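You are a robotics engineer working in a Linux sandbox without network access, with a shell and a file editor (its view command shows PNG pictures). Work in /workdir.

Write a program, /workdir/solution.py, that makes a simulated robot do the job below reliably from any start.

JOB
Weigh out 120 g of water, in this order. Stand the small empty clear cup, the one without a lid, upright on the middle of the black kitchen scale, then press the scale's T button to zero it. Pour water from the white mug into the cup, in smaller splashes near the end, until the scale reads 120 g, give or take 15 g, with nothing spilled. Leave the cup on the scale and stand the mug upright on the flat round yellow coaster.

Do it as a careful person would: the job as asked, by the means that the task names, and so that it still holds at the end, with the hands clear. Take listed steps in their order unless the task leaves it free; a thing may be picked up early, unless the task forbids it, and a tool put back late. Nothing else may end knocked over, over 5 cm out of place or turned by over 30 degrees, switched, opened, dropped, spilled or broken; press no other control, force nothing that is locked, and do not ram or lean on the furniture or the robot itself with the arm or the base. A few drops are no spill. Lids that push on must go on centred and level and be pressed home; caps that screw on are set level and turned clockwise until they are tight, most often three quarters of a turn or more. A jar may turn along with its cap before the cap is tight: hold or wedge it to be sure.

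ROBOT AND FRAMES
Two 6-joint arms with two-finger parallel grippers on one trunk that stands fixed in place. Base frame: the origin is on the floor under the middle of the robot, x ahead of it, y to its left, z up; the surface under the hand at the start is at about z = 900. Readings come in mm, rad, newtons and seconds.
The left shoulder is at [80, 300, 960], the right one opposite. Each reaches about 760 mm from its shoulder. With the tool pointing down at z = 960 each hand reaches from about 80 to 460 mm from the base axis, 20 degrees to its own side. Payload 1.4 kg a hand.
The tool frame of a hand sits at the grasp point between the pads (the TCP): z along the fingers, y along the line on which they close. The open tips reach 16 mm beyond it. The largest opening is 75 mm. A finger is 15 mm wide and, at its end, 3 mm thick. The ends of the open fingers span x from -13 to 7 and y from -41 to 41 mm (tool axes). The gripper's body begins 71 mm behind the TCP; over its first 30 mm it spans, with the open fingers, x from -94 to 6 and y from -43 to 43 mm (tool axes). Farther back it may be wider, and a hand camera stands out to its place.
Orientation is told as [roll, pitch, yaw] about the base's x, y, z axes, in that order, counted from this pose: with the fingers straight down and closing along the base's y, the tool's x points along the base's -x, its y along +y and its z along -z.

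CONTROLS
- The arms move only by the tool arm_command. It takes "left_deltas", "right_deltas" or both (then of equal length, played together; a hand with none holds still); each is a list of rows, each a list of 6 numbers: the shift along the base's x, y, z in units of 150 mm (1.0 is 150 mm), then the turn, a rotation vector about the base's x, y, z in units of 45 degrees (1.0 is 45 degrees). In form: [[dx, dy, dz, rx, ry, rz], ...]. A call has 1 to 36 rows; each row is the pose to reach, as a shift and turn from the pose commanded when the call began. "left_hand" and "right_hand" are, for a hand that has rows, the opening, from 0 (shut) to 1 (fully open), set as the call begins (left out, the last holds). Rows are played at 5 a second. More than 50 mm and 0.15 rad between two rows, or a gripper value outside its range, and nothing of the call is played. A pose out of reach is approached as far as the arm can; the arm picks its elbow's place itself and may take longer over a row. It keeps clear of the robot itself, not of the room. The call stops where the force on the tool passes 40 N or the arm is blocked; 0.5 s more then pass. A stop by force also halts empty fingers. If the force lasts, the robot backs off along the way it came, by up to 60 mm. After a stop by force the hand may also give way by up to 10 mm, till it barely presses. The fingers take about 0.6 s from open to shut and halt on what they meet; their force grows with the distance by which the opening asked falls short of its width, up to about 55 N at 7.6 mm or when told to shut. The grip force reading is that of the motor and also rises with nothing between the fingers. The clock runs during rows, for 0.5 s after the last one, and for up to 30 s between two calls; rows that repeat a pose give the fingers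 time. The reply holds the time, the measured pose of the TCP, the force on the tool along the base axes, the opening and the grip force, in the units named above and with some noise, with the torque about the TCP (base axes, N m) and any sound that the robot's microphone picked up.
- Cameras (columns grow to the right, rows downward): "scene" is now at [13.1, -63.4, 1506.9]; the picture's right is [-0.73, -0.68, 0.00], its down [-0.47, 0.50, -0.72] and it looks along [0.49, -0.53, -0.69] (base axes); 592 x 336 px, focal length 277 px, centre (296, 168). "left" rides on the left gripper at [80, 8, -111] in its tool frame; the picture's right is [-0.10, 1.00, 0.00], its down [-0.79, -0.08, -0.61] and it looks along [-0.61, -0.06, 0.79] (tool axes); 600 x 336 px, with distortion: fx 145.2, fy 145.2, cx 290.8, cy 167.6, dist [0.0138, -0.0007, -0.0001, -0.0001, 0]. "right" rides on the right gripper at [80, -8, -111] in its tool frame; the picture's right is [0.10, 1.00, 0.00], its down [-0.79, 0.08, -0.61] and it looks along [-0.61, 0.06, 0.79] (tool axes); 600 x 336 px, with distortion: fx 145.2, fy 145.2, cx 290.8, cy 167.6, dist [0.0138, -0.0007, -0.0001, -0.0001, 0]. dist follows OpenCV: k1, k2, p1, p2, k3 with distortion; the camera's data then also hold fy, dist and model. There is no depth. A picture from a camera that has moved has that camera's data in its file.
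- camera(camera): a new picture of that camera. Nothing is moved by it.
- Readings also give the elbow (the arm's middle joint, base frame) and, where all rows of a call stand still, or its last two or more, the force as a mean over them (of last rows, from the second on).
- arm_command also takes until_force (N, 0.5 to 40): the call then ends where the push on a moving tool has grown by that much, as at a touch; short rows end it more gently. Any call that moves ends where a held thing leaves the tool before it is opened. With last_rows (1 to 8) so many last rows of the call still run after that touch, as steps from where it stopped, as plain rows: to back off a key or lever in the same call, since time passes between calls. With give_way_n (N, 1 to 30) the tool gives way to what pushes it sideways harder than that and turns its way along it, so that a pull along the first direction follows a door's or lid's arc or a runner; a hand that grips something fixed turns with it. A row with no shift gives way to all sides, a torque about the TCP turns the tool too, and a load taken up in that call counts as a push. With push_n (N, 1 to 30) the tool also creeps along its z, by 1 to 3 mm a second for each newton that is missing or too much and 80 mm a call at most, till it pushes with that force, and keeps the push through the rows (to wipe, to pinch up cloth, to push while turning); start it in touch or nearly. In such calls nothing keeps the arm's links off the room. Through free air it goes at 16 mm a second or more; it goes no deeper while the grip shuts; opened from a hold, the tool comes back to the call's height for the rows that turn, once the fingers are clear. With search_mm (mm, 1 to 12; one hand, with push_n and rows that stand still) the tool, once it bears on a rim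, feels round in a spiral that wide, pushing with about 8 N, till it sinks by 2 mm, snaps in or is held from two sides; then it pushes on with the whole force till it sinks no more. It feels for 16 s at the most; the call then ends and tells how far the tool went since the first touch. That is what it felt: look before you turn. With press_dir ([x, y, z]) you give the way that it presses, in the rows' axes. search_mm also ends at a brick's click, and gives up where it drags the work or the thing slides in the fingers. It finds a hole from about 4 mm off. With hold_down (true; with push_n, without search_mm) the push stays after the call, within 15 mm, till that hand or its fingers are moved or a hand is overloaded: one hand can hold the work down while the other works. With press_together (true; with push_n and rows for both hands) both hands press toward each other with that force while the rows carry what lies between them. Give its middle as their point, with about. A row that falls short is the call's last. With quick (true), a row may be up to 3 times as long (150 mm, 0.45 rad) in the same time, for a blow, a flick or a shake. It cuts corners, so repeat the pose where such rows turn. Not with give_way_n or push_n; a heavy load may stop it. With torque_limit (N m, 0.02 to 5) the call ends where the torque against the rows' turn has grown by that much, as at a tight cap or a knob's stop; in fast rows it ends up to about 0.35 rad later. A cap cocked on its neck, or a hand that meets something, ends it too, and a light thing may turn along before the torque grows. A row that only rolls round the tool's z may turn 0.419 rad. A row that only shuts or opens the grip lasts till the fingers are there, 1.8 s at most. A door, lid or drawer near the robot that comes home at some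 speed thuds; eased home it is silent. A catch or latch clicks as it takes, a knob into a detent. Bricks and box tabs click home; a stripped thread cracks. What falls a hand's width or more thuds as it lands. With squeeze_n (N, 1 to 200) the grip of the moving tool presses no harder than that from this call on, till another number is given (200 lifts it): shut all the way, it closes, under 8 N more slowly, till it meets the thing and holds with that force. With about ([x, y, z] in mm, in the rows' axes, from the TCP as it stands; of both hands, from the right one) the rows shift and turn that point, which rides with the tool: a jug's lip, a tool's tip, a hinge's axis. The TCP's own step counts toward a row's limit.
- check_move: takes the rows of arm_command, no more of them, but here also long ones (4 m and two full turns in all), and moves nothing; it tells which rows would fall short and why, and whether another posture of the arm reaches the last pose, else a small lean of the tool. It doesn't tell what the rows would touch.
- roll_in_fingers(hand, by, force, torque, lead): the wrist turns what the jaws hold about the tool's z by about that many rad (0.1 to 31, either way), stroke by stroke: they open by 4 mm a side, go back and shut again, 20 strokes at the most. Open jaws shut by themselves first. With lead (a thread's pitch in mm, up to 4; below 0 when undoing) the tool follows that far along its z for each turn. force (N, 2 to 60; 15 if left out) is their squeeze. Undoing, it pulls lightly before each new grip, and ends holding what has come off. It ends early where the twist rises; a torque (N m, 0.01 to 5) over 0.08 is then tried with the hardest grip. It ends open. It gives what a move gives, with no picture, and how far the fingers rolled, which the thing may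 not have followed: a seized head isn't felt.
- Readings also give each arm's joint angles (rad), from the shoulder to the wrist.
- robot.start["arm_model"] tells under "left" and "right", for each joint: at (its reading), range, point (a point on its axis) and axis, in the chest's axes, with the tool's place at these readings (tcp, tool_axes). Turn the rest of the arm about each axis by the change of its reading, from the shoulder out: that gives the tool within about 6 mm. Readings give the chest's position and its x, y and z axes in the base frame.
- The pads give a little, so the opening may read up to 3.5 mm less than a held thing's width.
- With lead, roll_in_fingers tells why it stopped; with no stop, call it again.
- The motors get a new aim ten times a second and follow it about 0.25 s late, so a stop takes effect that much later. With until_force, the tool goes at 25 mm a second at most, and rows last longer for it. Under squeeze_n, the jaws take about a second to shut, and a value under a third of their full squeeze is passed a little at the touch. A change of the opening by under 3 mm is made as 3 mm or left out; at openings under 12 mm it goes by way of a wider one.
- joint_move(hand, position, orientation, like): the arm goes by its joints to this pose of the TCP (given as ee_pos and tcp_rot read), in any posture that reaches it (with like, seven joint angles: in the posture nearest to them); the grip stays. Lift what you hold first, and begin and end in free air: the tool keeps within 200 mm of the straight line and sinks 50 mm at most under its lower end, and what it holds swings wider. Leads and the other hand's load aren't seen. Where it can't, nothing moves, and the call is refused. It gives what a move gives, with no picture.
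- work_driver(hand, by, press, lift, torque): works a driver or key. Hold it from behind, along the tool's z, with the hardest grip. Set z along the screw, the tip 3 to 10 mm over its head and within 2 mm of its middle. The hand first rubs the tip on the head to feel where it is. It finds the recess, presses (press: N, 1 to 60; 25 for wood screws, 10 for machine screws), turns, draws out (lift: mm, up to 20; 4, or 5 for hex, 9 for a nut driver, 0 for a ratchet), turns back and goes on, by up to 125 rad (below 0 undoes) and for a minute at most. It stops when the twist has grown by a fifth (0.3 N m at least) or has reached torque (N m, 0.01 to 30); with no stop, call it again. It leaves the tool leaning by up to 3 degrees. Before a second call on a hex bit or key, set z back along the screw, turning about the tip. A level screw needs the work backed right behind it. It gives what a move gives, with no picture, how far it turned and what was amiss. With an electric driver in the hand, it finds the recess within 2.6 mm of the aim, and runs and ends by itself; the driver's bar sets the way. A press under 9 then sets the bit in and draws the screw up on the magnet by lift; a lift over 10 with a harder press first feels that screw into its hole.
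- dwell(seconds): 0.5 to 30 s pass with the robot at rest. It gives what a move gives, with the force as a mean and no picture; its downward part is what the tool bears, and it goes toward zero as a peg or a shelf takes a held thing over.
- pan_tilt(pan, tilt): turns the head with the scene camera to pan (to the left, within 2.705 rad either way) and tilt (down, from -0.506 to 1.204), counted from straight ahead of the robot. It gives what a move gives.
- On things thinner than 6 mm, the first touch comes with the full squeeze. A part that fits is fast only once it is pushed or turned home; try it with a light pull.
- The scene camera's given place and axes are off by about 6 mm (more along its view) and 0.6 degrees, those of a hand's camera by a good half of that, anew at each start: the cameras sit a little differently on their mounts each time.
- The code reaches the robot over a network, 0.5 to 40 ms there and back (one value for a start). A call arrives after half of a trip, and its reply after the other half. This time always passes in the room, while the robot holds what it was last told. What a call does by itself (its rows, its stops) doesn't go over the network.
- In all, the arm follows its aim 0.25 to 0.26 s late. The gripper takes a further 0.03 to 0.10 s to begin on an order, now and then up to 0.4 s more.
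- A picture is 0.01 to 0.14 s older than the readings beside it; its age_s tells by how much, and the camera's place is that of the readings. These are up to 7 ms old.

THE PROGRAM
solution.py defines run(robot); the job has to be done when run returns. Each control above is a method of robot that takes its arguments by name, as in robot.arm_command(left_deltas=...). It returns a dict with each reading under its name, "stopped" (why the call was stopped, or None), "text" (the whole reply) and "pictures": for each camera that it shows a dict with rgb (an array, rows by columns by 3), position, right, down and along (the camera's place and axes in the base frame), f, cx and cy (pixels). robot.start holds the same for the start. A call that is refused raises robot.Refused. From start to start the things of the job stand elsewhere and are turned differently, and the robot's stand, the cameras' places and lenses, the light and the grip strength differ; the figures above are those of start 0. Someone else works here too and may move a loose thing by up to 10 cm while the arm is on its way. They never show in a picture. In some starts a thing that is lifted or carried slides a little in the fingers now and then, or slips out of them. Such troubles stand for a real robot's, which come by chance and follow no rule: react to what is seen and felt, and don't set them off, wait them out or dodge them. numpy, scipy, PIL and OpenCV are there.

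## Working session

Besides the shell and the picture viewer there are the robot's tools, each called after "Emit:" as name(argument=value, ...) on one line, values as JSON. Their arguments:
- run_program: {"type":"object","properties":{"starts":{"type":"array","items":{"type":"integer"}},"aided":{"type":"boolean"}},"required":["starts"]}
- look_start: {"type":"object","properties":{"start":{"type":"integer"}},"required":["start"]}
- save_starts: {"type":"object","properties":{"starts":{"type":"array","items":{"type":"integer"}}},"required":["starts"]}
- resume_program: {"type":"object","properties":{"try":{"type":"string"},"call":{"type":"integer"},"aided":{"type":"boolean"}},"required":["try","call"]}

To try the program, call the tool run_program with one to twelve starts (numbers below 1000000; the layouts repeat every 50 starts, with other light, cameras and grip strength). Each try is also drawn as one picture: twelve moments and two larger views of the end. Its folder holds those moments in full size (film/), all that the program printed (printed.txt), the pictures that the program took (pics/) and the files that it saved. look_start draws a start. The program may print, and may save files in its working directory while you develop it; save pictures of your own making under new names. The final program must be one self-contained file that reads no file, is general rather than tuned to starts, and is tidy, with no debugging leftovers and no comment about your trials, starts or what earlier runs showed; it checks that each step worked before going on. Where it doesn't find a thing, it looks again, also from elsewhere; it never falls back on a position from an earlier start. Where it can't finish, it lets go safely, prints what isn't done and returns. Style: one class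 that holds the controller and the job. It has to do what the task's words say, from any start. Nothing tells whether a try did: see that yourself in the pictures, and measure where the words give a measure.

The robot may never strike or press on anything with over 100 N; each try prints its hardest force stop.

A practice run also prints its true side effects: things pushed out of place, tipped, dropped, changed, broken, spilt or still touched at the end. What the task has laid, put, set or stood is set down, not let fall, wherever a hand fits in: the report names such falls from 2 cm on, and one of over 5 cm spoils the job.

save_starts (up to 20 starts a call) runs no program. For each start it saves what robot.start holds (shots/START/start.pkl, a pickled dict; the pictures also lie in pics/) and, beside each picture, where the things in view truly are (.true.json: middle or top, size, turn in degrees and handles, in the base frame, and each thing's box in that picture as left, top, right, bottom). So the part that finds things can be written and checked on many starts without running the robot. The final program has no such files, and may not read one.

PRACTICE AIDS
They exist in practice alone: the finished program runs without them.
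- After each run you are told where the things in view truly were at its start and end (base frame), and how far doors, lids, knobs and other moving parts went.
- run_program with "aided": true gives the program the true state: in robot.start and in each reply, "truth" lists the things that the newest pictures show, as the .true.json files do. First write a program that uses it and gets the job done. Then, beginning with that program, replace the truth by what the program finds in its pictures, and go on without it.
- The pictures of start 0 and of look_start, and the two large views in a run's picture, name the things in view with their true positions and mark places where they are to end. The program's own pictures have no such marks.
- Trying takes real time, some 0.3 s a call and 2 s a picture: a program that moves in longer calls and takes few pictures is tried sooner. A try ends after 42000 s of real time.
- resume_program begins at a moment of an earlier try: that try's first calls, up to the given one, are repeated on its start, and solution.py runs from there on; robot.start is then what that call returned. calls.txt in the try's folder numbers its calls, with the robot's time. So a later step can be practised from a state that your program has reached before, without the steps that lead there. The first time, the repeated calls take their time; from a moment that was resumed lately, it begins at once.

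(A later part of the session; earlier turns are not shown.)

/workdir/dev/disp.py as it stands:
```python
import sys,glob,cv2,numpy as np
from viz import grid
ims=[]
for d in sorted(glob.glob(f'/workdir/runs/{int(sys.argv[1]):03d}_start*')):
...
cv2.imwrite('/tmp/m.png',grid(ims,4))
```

View /tmp/m.png

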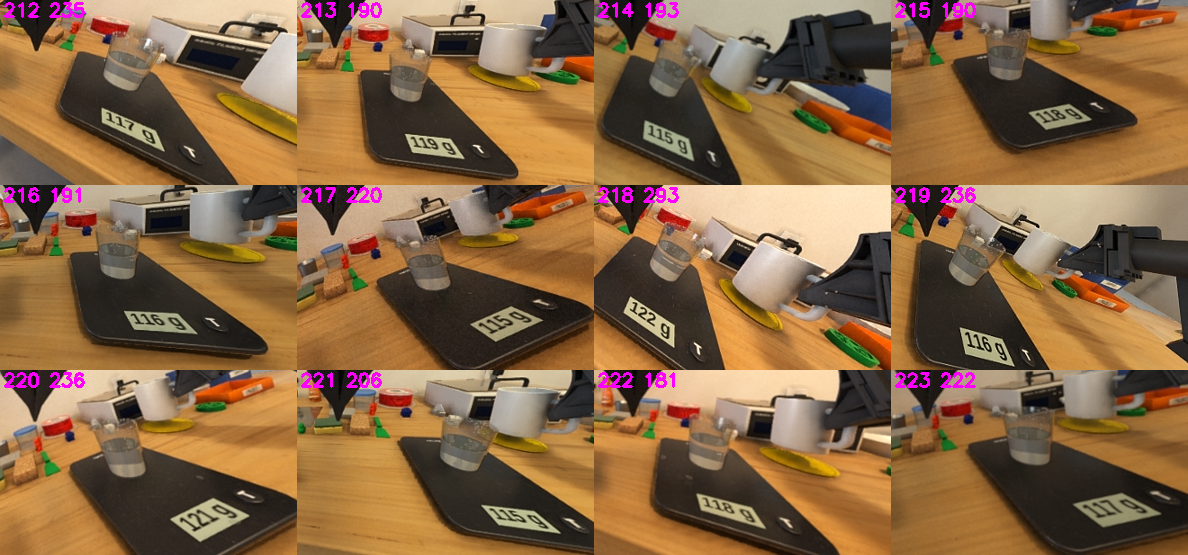

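Emit:
run_program(starts=[226,229,232,234,236,238,240,242,243,246,247,292])

```text
start 226: the program ran to its end; ended at 234 s after 202 calls; force stops 0; side effects: none; picture: runs/027_start226/film.png
truly, at the start (base frame, mm): rinsing cup middle [498.0, 196.0, 943.0], turned 70.0 degrees; kitchen scale pan top [598.0, -60.0, 918.0], turned -90.0 degrees; kitchen scale tare button middle [494.0, -115.0, 919.0], slid to -0.0 (shut 0.0, open 2.0); plastic mug middle [508.0, -250.0, 955.0], turned -139.0 degrees; round coaster middle [701.0, -310.0, 902.0], turned -92.0 degrees; chick figurine middle [722.0, 330.0, 920.0], turned -60.0 degrees; fox figurine middle [717.0, 379.0, 925.0], turned -100.0 degrees; penguin figurine middle [719.0, 439.0, 927.0], turned -70.0 degrees; sponge middle [750.0, 240.0, 916.0]; kitchen scale middle [580.0, -60.0, 909.0], turned -90.0 degrees; gnome figurine middle [722.0, 495.0, 937.0], turned -105.0 degrees; owl figurine middle [718.0, 549.0, 930.0], turned -80.0 degrees; sanding block middle [770.0, 130.0, 915.0], turned -2.0 degrees; gear bearing middle [710.0, -450.0, 907.0], turned -90.0 degrees
truly, at the end (base frame, mm): rinsing cup middle [609.0, -69.0, 961.0], turned 46.0 degrees; kitchen scale pan top [598.0, -60.0, 918.0], turned -90.0 degrees; kitchen scale tare button middle [494.0, -115.0, 919.0], slid to -0.0 (shut 0.0, open 2.0); plastic mug middle [688.0, -311.0, 959.0], turned 178.0 degrees; round coaster middle [701.0, -310.0, 902.0], turned -92.0 degrees
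truly, parts that move: kitchen scale tare button slides from 0 (shut) to 2 (open) mm: -0 at the start, -0 to 2 on the way, -0 at the end; dryer heat dial turns from -45 (shut) to 45 (open) degrees: -45 at the start, -45 to -45 on the way, -45 at the end; green gear turns from 0 (shut) to 360 (open) degrees: -0 at the start, -0 to -0 on the way, -0 at the end; green gear turns from 0 (shut) to 360 (open) degrees: -0 at the start, -0 to -0 on the way, -0 at the end; green gear turns from 0 (shut) to 360 (open) degrees: -0 at the start, -0 to -0 on the way, -0 at the end; green sun gear turns from 0 (shut) to 360 (open) degrees: 0 at the start, 0 to 0 on the way, 0 at the end; green gear turns from 0 (shut) to 360 (open) degrees: -0 at the start, -0 to -0 on the way, -0 at the end; green gear turns from 0 (shut) to 360 (open) degrees: -0 at the start, -0 to -0 on the way, -0 at the end
Done: the scale shows 123 g.

start 229: the program ran to its end; ended at 272 s after 216 calls; force stops 0; side effects: none; picture: runs/027_start229/film.png
truly, at the start (base frame, mm): rinsing cup middle [523.0, 321.0, 943.0], turned 21.0 degrees; kitchen scale pan top [648.0, 90.0, 918.0], turned -90.0 degrees; kitchen scale tare button middle [544.0, 35.0, 919.0], slid to -0.0 (shut 0.0, open 2.0); plastic mug middle [586.0, -213.0, 955.0], turned -42.0 degrees; round coaster middle [750.0, -111.0, 902.0], turned 6.0 degrees; gear bearing middle [760.0, -300.0, 907.0], turned -90.0 degrees; kitchen scale middle [630.0, 90.0, 909.0], turned -90.0 degrees; sorting tray middle [787.0, -430.0, 917.0], turned -90.0 degrees
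truly, at the end (base frame, mm): rinsing cup middle [656.0, 87.0, 961.0], turned 12.0 degrees; kitchen scale pan top [648.0, 90.0, 918.0], turned -90.0 degrees; kitchen scale tare button middle [544.0, 35.0, 919.0], slid to -0.0 (shut 0.0, open 2.0); plastic mug middle [736.0, -118.0, 959.0], turned -165.0 degrees; round coaster middle [750.0, -111.0, 902.0], turned 6.0 degrees
truly, parts that move: kitchen scale tare button slides from 0 (shut) to 2 (open) mm: -0 at the start, -0 to 2 on the way, -0 at the end; dryer heat dial turns from -45 (shut) to 45 (open) degrees: -45 at the start, -45 to -45 on the way, -45 at the end; dryer start button slides from 0 (shut) to 2 (open) mm: -0 at the start, -0 to -0 on the way, -0 at the end; dryer power switch slides from 0 (shut) to 9 (open) mm: 0 at the start, 0 to 0 on the way, 0 at the end; green gear turns from 0 (shut) to 360 (open) degrees: -0 at the start, -0 to -0 on the way, -0 at the end; green gear turns from 0 (shut) to 360 (open) degrees: -0 at the start, -0 to -0 on the way, -0 at the end; dryer lid turns from 0 (shut) to 100 (open) degrees: -0 at the start, -0 to -0 on the way, -0 at the end; green sun gear turns from 0 (shut) to 360 (open) degrees: 0 at the start, 0 to 0 on the way, 0 at the end
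Done: the scale shows 118 g.

start 232: the program ran to its end; ended at 226 s after 188 calls; force stops 0; side effects: none; picture: runs/027_start232/film.png
truly, at the start (base frame, mm): rinsing cup middle [555.0, 271.0, 943.0], turned -168.0 degrees; kitchen scale pan top [648.0, 90.0, 918.0], turned -90.0 degrees; kitchen scale tare button middle [544.0, 35.0, 919.0], slid to -0.0 (shut 0.0, open 2.0); plastic mug middle [546.0, -231.0, 955.0], turned -173.0 degrees; round coaster middle [695.0, -92.0, 902.0], turned -99.0 degrees; kitchen scale middle [630.0, 90.0, 909.0], turned -90.0 degrees; sponge middle [800.0, 390.0, 916.0]; chick figurine middle [772.0, 480.0, 920.0], turned -60.0 degrees; sanding block middle [820.0, 280.0, 915.0], turned -2.0 degrees; fox figurine middle [767.0, 529.0, 925.0], turned -100.0 degrees; plastic scraper middle [825.0, 212.0, 906.0], turned -90.0 degrees
truly, at the end (base frame, mm): rinsing cup middle [650.0, 86.0, 961.0], turned -173.0 degrees; kitchen scale pan top [648.0, 90.0, 918.0], turned -90.0 degrees; kitchen scale tare button middle [544.0, 35.0, 919.0], slid to -0.0 (shut 0.0, open 2.0); plastic mug middle [693.0, -90.0, 959.0], turned -168.0 degrees; round coaster middle [695.0, -92.0, 902.0], turned -99.0 degrees
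truly, parts that move: kitchen scale tare button slides from 0 (shut) to 2 (open) mm: -0 at the start, -0 to 2 on the way, -0 at the end; dryer heat dial turns from -45 (shut) to 45 (open) degrees: -45 at the start, -45 to -45 on the way, -45 at the end; green sun gear turns from 0 (shut) to 360 (open) degrees: 0 at the start, 0 to 0 on the way, 0 at the end; dryer start button slides from 0 (shut) to 2 (open) mm: -0 at the start, -0 to -0 on the way, -0 at the end; green gear turns from 0 (shut) to 360 (open) degrees: -0 at the start, -0 to -0 on the way, -0 at the end; green gear turns from 0 (shut) to 360 (open) degrees: -0 at the start, -0 to -0 on the way, -0 at the end; dryer power switch slides from 0 (shut) to 9 (open) mm: 0 at the start, 0 to 0 on the way, 0 at the end; green gear turns from 0 (shut) to 360 (open) degrees: -0 at the start, -0 to -0 on the way, -0 at the end
Done: the scale shows 115 g.

start 234: the program ran to its end; ended at 357 s after 287 calls; force stops 0; side effects: none; picture: runs/027_start234/film.png
truly, at the start (base frame, mm): rinsing cup middle [498.0, 213.0, 943.0], turned 110.0 degrees; kitchen scale pan top [598.0, -60.0, 918.0], turned -90.0 degrees; kitchen scale tare button middle [494.0, -115.0, 919.0], slid to -0.0 (shut 0.0, open 2.0); plastic mug middle [501.0, -326.0, 955.0], turned -18.0 degrees; round coaster middle [686.0, -295.0, 902.0], turned 112.0 degrees; kitchen scale middle [580.0, -60.0, 909.0], turned -90.0 degrees; chick figurine middle [722.0, 330.0, 920.0], turned -60.0 degrees; fox figurine middle [717.0, 379.0, 925.0], turned -100.0 degrees; gear bearing middle [710.0, -450.0, 907.0], turned -90.0 degrees; penguin figurine middle [719.0, 439.0, 927.0], turned -70.0 degrees; sponge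 middle [750.0, 240.0, 916.0]
truly, at the end (base frame, mm): rinsing cup middle [601.0, -63.0, 961.0], turned 85.0 degrees; kitchen scale pan top [598.0, -60.0, 918.0], turned -90.0 degrees; kitchen scale tare button middle [494.0, -115.0, 919.0], slid to -0.0 (shut 0.0, open 2.0); plastic mug middle [674.0, -296.0, 959.0], turned 179.0 degrees; round coaster middle [686.0, -295.0, 902.0], turned 112.0 degrees
truly, parts that move: kitchen scale tare button slides from 0 (shut) to 2 (open) mm: -0 at the start, -0 to 2 on the way, -0 at the end; dryer heat dial turns from -45 (shut) to 45 (open) degrees: -45 at the start, -45 to -45 on the way, -45 at the end; green sun gear turns from 0 (shut) to 360 (open) degrees: 0 at the start, 0 to 0 on the way, 0 at the end; green gear turns from 0 (shut) to 360 (open) degrees: -0 at the start, -0 to -0 on the way, -0 at the end; green gear turns from 0 (shut) to 360 (open) degrees: -0 at the start, -0 to -0 on the way, -0 at the end; green gear turns from 0 (shut) to 360 (open) degrees: -0 at the start, -0 to -0 on the way, -0 at the end; dryer start button slides from 0 (shut) to 2 (open) mm: -0 at the start, -0 to -0 on the way, -0 at the end; dryer power switch slides from 0 (shut) to 9 (open) mm: 0 at the start, 0 to 0 on the way, 0 at the end
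Done: the scale shows 116 g.

start 236: the program ran to its end; ended at 258 s after 221 calls; force stops 0; side effects: none; picture: runs/027_start236/film.png
truly, at the start (base frame, mm): rinsing cup middle [572.0, 293.0, 943.0], turned 129.0 degrees; kitchen scale pan top [548.0, 140.0, 918.0], turned -90.0 degrees; kitchen scale tare button middle [444.0, 85.0, 919.0], slid to -0.0 (shut 0.0, open 2.0); plastic mug middle [451.0, -157.0, 955.0], turned 97.0 degrees; round coaster middle [590.0, -77.0, 902.0], turned -142.0 degrees; kitchen scale middle [530.0, 140.0, 909.0], turned -90.0 degrees; gear bearing middle [660.0, -250.0, 907.0], turned -90.0 degrees; sorting tray middle [687.0, -380.0, 917.0], turned -90.0 degrees; sanding block middle [720.0, 330.0, 915.0], turned -2.0 degrees; sponge middle [700.0, 440.0, 916.0]; plastic scraper middle [725.0, 262.0, 906.0], turned -90.0 degrees; chick figurine middle [672.0, 530.0, 920.0], turned -60.0 degrees
truly, at the end (base frame, mm): rinsing cup middle [548.0, 137.0, 961.0], turned 111.0 degrees; kitchen scale pan top [548.0, 140.0, 918.0], turned -90.0 degrees; kitchen scale tare button middle [444.0, 85.0, 919.0], slid to -0.0 (shut 0.0, open 2.0); plastic mug middle [576.0, -85.0, 959.0], turned -158.0 degrees; round coaster middle [590.0, -77.0, 902.0], turned -142.0 degrees
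truly, parts that move: kitchen scale tare button slides from 0 (shut) to 2 (open) mm: -0 at the start, -0 to 2 on the way, -0 at the end; dryer heat dial turns from -45 (shut) to 45 (open) degrees: -45 at the start, -45 to -45 on the way, -45 at the end; green gear turns from 0 (shut) to 360 (open) degrees: -0 at the start, -0 to -0 on the way, -0 at the end; green gear turns from 0 (shut) to 360 (open) degrees: -0 at the start, -0 to -0 on the way, -0 at the end; green gear turns from 0 (shut) to 360 (open) degrees: -0 at the start, -0 to -0 on the way, -0 at the end; green sun gear turns from 0 (shut) to 360 (open) degrees: 0 at the start, 0 to 0 on the way, 0 at the end; green gear turns from 0 (shut) to 360 (open) degrees: -0 at the start, -0 to -0 on the way, -0 at the end; dryer start button slides from 0 (shut) to 2 (open) mm: -0 at the start, -0 to -0 on the way, -0 at the end
Done: the scale shows 117 g.

start 238: the program ran to its end; ended at 270 s after 217 calls; force stops 0; side effects: none; picture: runs/027_start238/film.png
truly, at the start (base frame, mm): rinsing cup middle [562.0, 412.0, 943.0], turned 176.0 degrees; kitchen scale pan top [548.0, 90.0, 918.0], turned -90.0 degrees; kitchen scale tare button middle [444.0, 35.0, 919.0], slid to -0.0 (shut 0.0, open 2.0); plastic mug middle [528.0, -94.0, 955.0], turned 94.0 degrees; round coaster middle [661.0, -77.0, 902.0], turned 101.0 degrees; gear bearing middle [660.0, -300.0, 907.0], turned -90.0 degrees; penguin figurine middle [669.0, 589.0, 927.0], turned -70.0 degrees; sorting tray middle [687.0, -430.0, 917.0], turned -90.0 degrees; fox figurine middle [667.0, 529.0, 925.0], turned -100.0 degrees; gnome figurine middle [672.0, 645.0, 937.0], turned -105.0 degrees; chick figurine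 middle [672.0, 480.0, 920.0], turned -60.0 degrees; owl figurine middle [668.0, 699.0, 930.0], turned -80.0 degrees
truly, at the end (base frame, mm): rinsing cup middle [547.0, 88.0, 961.0], turned 133.0 degrees; kitchen scale pan top [548.0, 90.0, 918.0], turned -90.0 degrees; kitchen scale tare button middle [444.0, 35.0, 919.0], slid to -0.0 (shut 0.0, open 2.0); plastic mug middle [648.0, -84.0, 959.0], turned -160.0 degrees; round coaster middle [661.0, -77.0, 902.0], turned 101.0 degrees
truly, parts that move: kitchen scale tare button slides from 0 (shut) to 2 (open) mm: -0 at the start, -0 to 2 on the way, -0 at the end; dryer heat dial turns from -45 (shut) to 45 (open) degrees: -45 at the start, -45 to -45 on the way, -45 at the end; dryer start button slides from 0 (shut) to 2 (open) mm: -0 at the start, -0 to -0 on the way, -0 at the end; dryer lid turns from 0 (shut) to 100 (open) degrees: -0 at the start, -0 to -0 on the way, -0 at the end; green sun gear turns from 0 (shut) to 360 (open) degrees: 0 at the start, 0 to 0 on the way, 0 at the end; dryer power switch slides from 0 (shut) to 9 (open) mm: 0 at the start, 0 to 0 on the way, 0 at the end; green gear turns from 0 (shut) to 360 (open) degrees: -0 at the start, -0 to -0 on the way, -0 at the end; green gear turns from 0 (shut) to 360 (open) degrees: -0 at the start, -0 to -0 on the way, -0 at the end
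Done: the scale shows 117 g.

start 240: the program ran to its end; ended at 311 s after 258 calls; force stops 0; side effects: none; picture: runs/027_start240/film.png
truly, at the start (base frame, mm): rinsing cup middle [595.0, 242.0, 943.0], turned 96.0 degrees; kitchen scale pan top [648.0, 90.0, 918.0], turned -90.0 degrees; kitchen scale tare button middle [544.0, 35.0, 919.0], slid to -0.0 (shut 0.0, open 2.0); plastic mug middle [584.0, -87.0, 955.0], turned -113.0 degrees; round coaster middle [777.0, -185.0, 902.0], turned -101.0 degrees; kitchen scale middle [630.0, 90.0, 909.0], turned -90.0 degrees; gear bearing middle [760.0, -300.0, 907.0], turned -90.0 degrees; sorting tray middle [787.0, -430.0, 917.0], turned -90.0 degrees; sponge middle [800.0, 390.0, 916.0]; chick figurine middle [772.0, 480.0, 920.0], turned -60.0 degrees; sanding block middle [820.0, 280.0, 915.0], turned -2.0 degrees; fox figurine middle [767.0, 529.0, 925.0], turned -100.0 degrees; plastic scraper middle [825.0, 212.0, 906.0], turned -90.0 degrees
truly, at the end (base frame, mm): rinsing cup middle [662.0, 83.0, 961.0], turned 98.0 degrees; kitchen scale pan top [648.0, 90.0, 918.0], turned -90.0 degrees; kitchen scale tare button middle [544.0, 35.0, 919.0], slid to -0.0 (shut 0.0, open 2.0); plastic mug middle [779.0, -183.0, 959.0], turned 178.0 degrees; round coaster middle [781.0, -183.0, 902.0], turned -102.0 degrees
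truly, parts that move: kitchen scale tare button slides from 0 (shut) to 2 (open) mm: -0 at the start, -0 to 2 on the way, -0 at the end; dryer heat dial turns from -45 (shut) to 45 (open) degrees: -45 at the start, -45 to -45 on the way, -45 at the end; dryer start button slides from 0 (shut) to 2 (open) mm: -0 at the start, -0 to -0 on the way, -0 at the end; dryer power switch slides from 0 (shut) to 9 (open) mm: 0 at the start, 0 to 0 on the way, 0 at the end; dryer lid turns from 0 (shut) to 100 (open) degrees: -0 at the start, -0 to -0 on the way, -0 at the end; green gear turns from 0 (shut) to 360 (open) degrees: -0 at the start, -0 to -0 on the way, -0 at the end; green gear turns from 0 (shut) to 360 (open) degrees: -0 at the start, -0 to -0 on the way, -0 at the end; green sun gear turns from 0 (shut) to 360 (open) degrees: 0 at the start, 0 to 0 on the way, 0 at the end
Done: the scale shows 120 g.

start 242: the program ran to its end; ended at 220 s after 183 calls; force stops 0; side effects: none; picture: runs/027_start242/film.png
truly, at the start (base frame, mm): rinsing cup middle [629.0, 184.0, 943.0], turned 126.0 degrees; kitchen scale pan top [748.0, -10.0, 918.0], turned -90.0 degrees; kitchen scale tare button middle [644.0, -65.0, 919.0], slid to -0.0 (shut 0.0, open 2.0); plastic mug middle [662.0, -161.0, 955.0], turned -170.0 degrees; round coaster middle [823.0, -255.0, 902.0], turned -60.0 degrees; kitchen scale middle [730.0, -10.0, 909.0], turned -90.0 degrees
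truly, at the end (base frame, mm): rinsing cup middle [746.0, -12.0, 961.0], turned 109.0 degrees; kitchen scale pan top [748.0, -10.0, 918.0], turned -90.0 degrees; kitchen scale tare button middle [644.0, -65.0, 919.0], slid to -0.0 (shut 0.0, open 2.0); plastic mug middle [810.0, -257.0, 959.0], turned -177.0 degrees; round coaster middle [823.0, -255.0, 902.0], turned -60.0 degrees
truly, parts that move: kitchen scale tare button slides from 0 (shut) to 2 (open) mm: -0 at the start, -0 to 2 on the way, -0 at the end; dryer heat dial turns from -45 (shut) to 45 (open) degrees: -45 at the start, -45 to -45 on the way, -45 at the end; green sun gear turns from 0 (shut) to 360 (open) degrees: 0 at the start, 0 to 0 on the way, 0 at the end; green gear turns from 0 (shut) to 360 (open) degrees: -0 at the start, -0 to -0 on the way, -0 at the end; dryer power switch slides from 0 (shut) to 9 (open) mm: 0 at the start, 0 to 0 on the way, 0 at the end; dryer start button slides from 0 (shut) to 2 (open) mm: -0 at the start, -0 to -0 on the way, -0 at the end; green gear turns from 0 (shut) to 360 (open) degrees: -0 at the start, -0 to -0 on the way, -0 at the end; green gear turns from 0 (shut) to 360 (open) degrees: -0 at the start, -0 to -0 on the way, -0 at the end
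Done: the scale shows 115 g.

start 243: the program ran to its end; ended at 268 s after 218 calls; force stops 0; side effects: none; picture: runs/027_start243/film.png
truly, at the start (base frame, mm): rinsing cup middle [529.0, 272.0, 943.0], turned -1.0 degrees; kitchen scale pan top [648.0, -10.0, 918.0], turned -90.0 degrees; kitchen scale tare button middle [544.0, -65.0, 919.0], slid to -0.0 (shut 0.0, open 2.0); plastic mug middle [573.0, -228.0, 955.0], turned -110.0 degrees; round coaster middle [749.0, -202.0, 902.0], turned -60.0 degrees; kitchen scale middle [630.0, -10.0, 909.0], turned -90.0 degrees; gear bearing middle [760.0, -400.0, 907.0], turned -90.0 degrees; chick figurine middle [772.0, 380.0, 920.0], turned -60.0 degrees; fox figurine middle [767.0, 429.0, 925.0], turned -100.0 degrees; sponge middle [800.0, 290.0, 916.0]; penguin figurine middle [769.0, 489.0, 927.0], turned -70.0 degrees; sanding block middle [820.0, 180.0, 915.0], turned -2.0 degrees
truly, at the end (base frame, mm): rinsing cup middle [667.0, -19.0, 961.0], turned -30.0 degrees; kitchen scale pan top [648.0, -10.0, 918.0], turned -90.0 degrees; kitchen scale tare button middle [544.0, -65.0, 919.0], slid to -0.0 (shut 0.0, open 2.0); plastic mug middle [736.0, -205.0, 959.0], turned -173.0 degrees; round coaster middle [750.0, -202.0, 902.0], turned -60.0 degrees
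truly, parts that move: kitchen scale tare button slides from 0 (shut) to 2 (open) mm: -0 at the start, -0 to 2 on the way, -0 at the end; dryer heat dial turns from -45 (shut) to 45 (open) degrees: -45 at the start, -45 to -45 on the way, -45 at the end; green gear turns from 0 (shut) to 360 (open) degrees: -0 at the start, -0 to -0 on the way, -0 at the end; green gear turns from 0 (shut) to 360 (open) degrees: -0 at the start, -0 to -0 on the way, -0 at the end; green sun gear turns from 0 (shut) to 360 (open) degrees: 0 at the start, 0 to 0 on the way, 0 at the end; green gear turns from 0 (shut) to 360 (open) degrees: -0 at the start, -0 to -0 on the way, -0 at the end; dryer start button slides from 0 (shut) to 2 (open) mm: -0 at the start, -0 to -0 on the way, -0 at the end; green gear turns from 0 (shut) to 360 (open) degrees: -0 at the start, -0 to -0 on the way, -0 at the end
Done: the scale shows 116 g.

start 246: the program ran to its end; ended at 228 s after 185 calls; force stops 0; side effects: none; picture: runs/027_start246/film.png
truly, at the start (base frame, mm): rinsing cup middle [570.0, 330.0, 943.0], turned 31.0 degrees; kitchen scale pan top [598.0, 90.0, 918.0], turned -90.0 degrees; kitchen scale tare button middle [494.0, 35.0, 919.0], slid to -0.0 (shut 0.0, open 2.0); plastic mug middle [529.0, -205.0, 955.0], turned 162.0 degrees; round coaster middle [692.0, -82.0, 902.0], turned 82.0 degrees; gear bearing middle [710.0, -300.0, 907.0], turned -90.0 degrees; sorting tray middle [737.0, -430.0, 917.0], turned -90.0 degrees; dryer power switch middle [809.0, -283.0, 928.0], slid to 0.0 (shut 0.0, open 9.0); dryer heat dial middle [801.0, -230.0, 944.0], turned to -45.0 degrees (shut -45.0, open 45.0); fox figurine middle [717.0, 529.0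, 925.0], turned -100.0 degrees; penguin figurine middle [719.0, 589.0, 927.0], turned -70.0 degrees; chick figurine middle [722.0, 480.0, 920.0], turned -60.0 degrees; gnome figurine middle [722.0, 645.0, 937.0], turned -105.0 degrees; kitchen scale middle [580.0, 90.0, 909.0], turned -90.0 degrees; owl figurine middle [718.0, 699.0, 930.0], turned -80.0 degrees
truly, at the end (base frame, mm): rinsing cup middle [602.0, 87.0, 961.0], turned 2.0 degrees; kitchen scale pan top [598.0, 90.0, 918.0], turned -90.0 degrees; kitchen scale tare button middle [494.0, 35.0, 919.0], slid to -0.0 (shut 0.0, open 2.0); plastic mug middle [677.0, -88.0, 959.0], turned -161.0 degrees; round coaster middle [692.0, -82.0, 902.0], turned 82.0 degrees
truly, parts that move: kitchen scale tare button slides from 0 (shut) to 2 (open) mm: -0 at the start, -0 to 2 on the way, -0 at the end; dryer power switch slides from 0 (shut) to 9 (open) mm: 0 at the start, 0 to 0 on the way, 0 at the end; dryer heat dial turns from -45 (shut) to 45 (open) degrees: -45 at the start, -45 to -45 on the way, -45 at the end; green gear turns from 0 (shut) to 360 (open) degrees: -0 at the start, -0 to -0 on the way, -0 at the end; green gear turns from 0 (shut) to 360 (open) degrees: -0 at the start, -0 to -0 on the way, -0 at the end; green gear turns from 0 (shut) to 360 (open) degrees: -0 at the start, -0 to -0 on the way, -0 at the end; green sun gear turns from 0 (shut) to 360 (open) degrees: 0 at the start, 0 to 0 on the way, 0 at the end; green gear turns from 0 (shut) to 360 (open) degrees: -0 at the start, -0 to -0 on the way, -0 at the end
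Done: the scale shows 124 g.

start 247: the program ran to its end; ended at 300 s after 247 calls; force stops 0; side effects: none; picture: runs/027_start247/film.png
truly, at the start (base frame, mm): rinsing cup middle [579.0, 292.0, 943.0], turned -43.0 degrees; kitchen scale pan top [548.0, 90.0, 918.0], turned -90.0 degrees; kitchen scale tare button middle [444.0, 35.0, 919.0], slid to -0.0 (shut 0.0, open 2.0); plastic mug middle [483.0, -240.0, 955.0], turned 0.0 degrees; round coaster middle [656.0, -168.0, 902.0], turned -70.0 degrees; kitchen scale middle [530.0, 90.0, 909.0], turned -90.0 degrees; gear bearing middle [660.0, -300.0, 907.0], turned -90.0 degrees; sorting tray middle [687.0, -430.0, 917.0], turned -90.0 degrees; sponge middle [700.0, 390.0, 916.0]; chick figurine middle [672.0, 480.0, 920.0], turned -60.0 degrees; sanding block middle [720.0, 280.0, 915.0], turned -2.0 degrees; fox figurine middle [667.0, 529.0, 925.0], turned -100.0 degrees; plastic scraper middle [725.0, 212.0, 906.0], turned -90.0 degrees
truly, at the end (base frame, mm): rinsing cup middle [552.0, 85.0, 961.0], turned -73.0 degrees; kitchen scale pan top [548.0, 90.0, 918.0], turned -90.0 degrees; kitchen scale tare button middle [444.0, 35.0, 919.0], slid to -0.0 (shut 0.0, open 2.0); plastic mug middle [643.0, -174.0, 959.0], turned -168.0 degrees; round coaster middle [656.0, -168.0, 902.0], turned -70.0 degrees
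truly, parts that move: kitchen scale tare button slides from 0 (shut) to 2 (open) mm: -0 at the start, -0 to 2 on the way, -0 at the end; dryer heat dial turns from -45 (shut) to 45 (open) degrees: -45 at the start, -45 to -45 on the way, -45 at the end; green gear turns from 0 (shut) to 360 (open) degrees: -0 at the start, -0 to -0 on the way, -0 at the end; green gear turns from 0 (shut) to 360 (open) degrees: -0 at the start, -0 to -0 on the way, -0 at the end; green gear turns from 0 (shut) to 360 (open) degrees: -0 at the start, -0 to -0 on the way, -0 at the end; green sun gear turns from 0 (shut) to 360 (open) degrees: 0 at the start, 0 to 0 on the way, 0 at the end; dryer start button slides from 0 (shut) to 2 (open) mm: -0 at the start, -0 to -0 on the way, -0 at the end; dryer power switch slides from 0 (shut) to 9 (open) mm: 0 at the start, 0 to 0 on the way, 0 at the end
Done: the scale shows 123 g.

start 292: the program ran to its end; ended at 257 s after 208 calls; force stops 0; side effects: none; picture: runs/027_start292/film.png
truly, at the start (base frame, mm): rinsing cup middle [629.0, 184.0, 943.0], turned 126.0 degrees; kitchen scale pan top [748.0, -10.0, 918.0], turned -90.0 degrees; kitchen scale tare button middle [644.0, -65.0, 919.0], slid to -0.0 (shut 0.0, open 2.0); plastic mug middle [662.0, -161.0, 955.0], turned -170.0 degrees; round coaster middle [823.0, -255.0, 902.0], turned -60.0 degrees; kitchen scale middle [730.0, -10.0, 909.0], turned -90.0 degrees
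truly, at the end (base frame, mm): rinsing cup middle [743.0, -12.0, 961.0], turned 130.0 degrees; kitchen scale pan top [748.0, -10.0, 918.0], turned -90.0 degrees; kitchen scale tare button middle [644.0, -65.0, 919.0], slid to -0.0 (shut 0.0, open 2.0); plastic mug middle [814.0, -256.0, 959.0], turned 179.0 degrees; round coaster middle [824.0, -255.0, 902.0], turned -60.0 degrees
truly, parts that move: kitchen scale tare button slides from 0 (shut) to 2 (open) mm: -0 at the start, -0 to 2 on the way, -0 at the end; dryer heat dial turns from -45 (shut) to 45 (open) degrees: -45 at the start, -45 to -45 on the way, -45 at the end; green sun gear turns from 0 (shut) to 360 (open) degrees: 0 at the start, 0 to 0 on the way, 0 at the end; dryer power switch slides from 0 (shut) to 9 (open) mm: 0 at the start, 0 to 0 on the way, 0 at the end; dryer start button slides from 0 (shut) to 2 (open) mm: -0 at the start, -0 to -0 on the way, -0 at the end; green gear turns from 0 (shut) to 360 (open) degrees: -0 at the start, -0 to -0 on the way, -0 at the end; green gear turns from 0 (shut) to 360 (open) degrees: -0 at the start, -0 to -0 on the way, -0 at the end; green gear turns from 0 (shut) to 360 (open) degrees: -0 at the start, -0 to -0 on the way, -0 at the end
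Done: the scale shows 116 g.
```

```bash
cd /workdir && cmp solution.py bak/solution_run026.py && echo same && ./py dev/disp.py 27 && ls -la /tmp/m.png && ls
```

```text
same
-rw-r--r-- 1 agent agent 1052104 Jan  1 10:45 /tmp/m.png
bak
build
dev
pics
py
runs
shots
solution.py
start0
```

View /tmp/m.png

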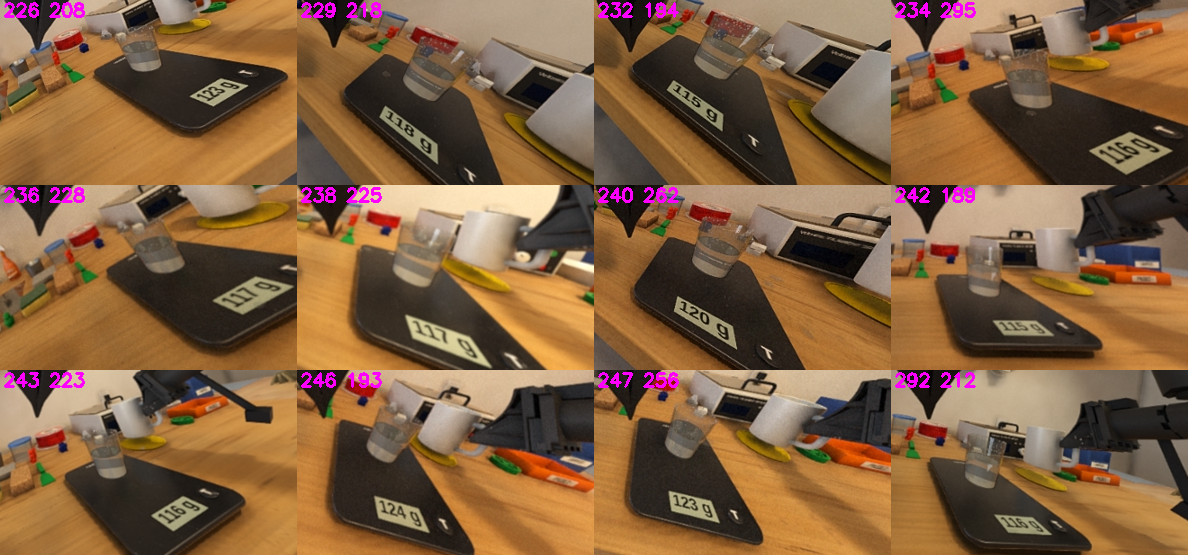

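```bash
cd /workdir; ls runs | tail -14; ls runs/027_start229; cat dev/disp.py; ls dev
```

```text
026_start222
026_start223
027_start226
027_start229
027_start232
027_start234
027_start236
027_start238
027_start240
027_start242
027_start243
027_start246
027_start247
027_start292
calls.txt
film
film.png
pics
printed.txt
solution.py
import sys,glob,cv2,numpy as np
from viz import grid
ims=[]
for d in sorted(glob.glob(f'/workdir/runs/{int(sys.argv[1]):03d}_start*')):
    f=sorted(glob.glob(d+'/pics/*_left.png'))[-1]; im=cv2.imread(f)[::-1,::-1][130:,270:]
    im=cv2.resize(im,None,fx=0.9,fy=0.9,interpolation=cv2.INTER_CUBIC); cv2.putText(im,d.split('start')[1]+' '+f[-12:-9],(3,16),0,0.6,(255,0,255),2); ims.append(im)
cv2.imwrite('/tmp/m.png',grid(ims,4))
base.py
cal.py
clear.py
crop.py
disp.py
dv.py
ed.py
fr.py
grip.py
held.py
kin.py
lint.py
mont.py
mv.py
mv2.py
ocr.py
off.py
ov.py
p1.py
p2.py
p3.py
reach.py
rel.py
sheet.py
slide.py
sum.sh
summ.py
v0.py
viz.py
w.sh
wrap.py
```

```bash
cd /workdir && grep -n "    def " solution.py
```

```text
593:    def __init__(self, robot):
611:    def read(self, hand):
616:    def gap(self, hand):
619:    def correction(self, hand, read):
623:    def tool(self, hand):
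626:    def as_read(self, hand, tool):
632:    def pose(self, name):
635:    def loosen(self, name, deviations):
640:    def reset(self, name, pose, deviations, hand=None):
649:    def twists(self, name, pose):
658:    def learn(self, link, fit, noise=FIT_NOISE):
673:    def snap(self, camera):
681:    def prepare(self, view, name):
700:    def fit_thing(self, view, name):
707:    def track(self, view, name, again=True):
720:    def look(self, *cameras):
734:    def least_doubt(self, name, steps, score):
742:    def orient(self, view):
752:        def fit_all():
762:    def fit_fingers(self, view):
772:    def find(self, view, name):
797:    def looks_clear(self, inside, outside, on_scale):
804:    def find_handle(self, view):
811:    def survey(self, *needed):
831:    def face(self, pan, tilt):
836:    def shown(self, camera):
843:    def weigh(self, camera):
856:    def wait(self, seconds):
859:    def idle_drive(self, hand):
863:    def command(self, hand):
871:    def play(self, hand, reads, force=None, **options):
890:    def move(self, hand, *poses, pace=1.0, **options):
900:    def settle(self, hand, pose, within=1.5):
915:    def urge(self, hand, start, pose):
921:    def grip(self, hand, gap, squeeze=200, rows=2):
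924:    def exert(self, hand, force):
928:    def balls(self, hand, tools, gap):
938:    def trouble(self, hand, tools, gap=OPEN, touching=None, carrying=None, other=None, berth=0):
964:    def route(self, hand, goal):
983:    def travel(self, hand, goal, within, **options):
987:    def park(self, hand):
996:    def get_ready(self):
1011:    def headings(self, hand, place):
1014:    def visit_trouble(self, hand, tools, gap, **options):
1019:    def close_in(self, name, hand, aim, stages, gap):
1024:        def trouble_at(stage):
1041:    def look_out(self, hand, name, close=False):
1055:    def pick(self, name, hand, aim, stages, gap, width, squeeze):
1069:    def holds(self, name):
1077:    def tool_for(self, name, pose):
1080:    def lift(self, name):
1089:    def mug_weight(self, poured=0):
1092:    def review(self, name):
1102:    def carry(self, name, aim):
1122:    def set_down(self, name, spot, support=None, gap=OPEN):
1129:        def tool_at(height, lean):
1133:        def least_lean():
1157:    def let_go(self, name, gap=OPEN, way_out=(55, 25)):
1169:    def stands_on(self, name, support, middle, within):
1175:    def plan_cup(self):
1194:    def cup_is_placed(self, within=28):
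1197:    def stand_cup(self):
1212:    def plan_press(self):
1224:    def tare(self):
1250:    def plan_pour(self, hand, grip):
1258:    def plan_coaster(self, hand, grip):
1268:    def plan_handle(self):
1279:    def handle_trouble(self, hand, grip, yaws, cap=5):
1286:    def turn_mug(self, hand, handle_grip):
1310:    def take_mug(self):
1327:    def grip_is_firm(self):
1332:    def watch(self, hand, others):
1359:    def read_weight(self, watcher, others):
1369:    def outflow(self, held, tilts):
1379:    def plan_splash(self, grams):
1388:    def pour(self):
1399:    def pour_with(self, hand):
1405:        def tool_at(tilt, away=0.0):
1408:        def in_order(seen):
1437:    def splash(self, hand, tool_at, tilts):
1444:    def reckon_rest(self, tilts, poured):
1450:    def stand_mug(self):
1464:    def put_away(self):
1471:    def check(self):
1477:    def attempt(self, step):
1485:    def run(self):
```

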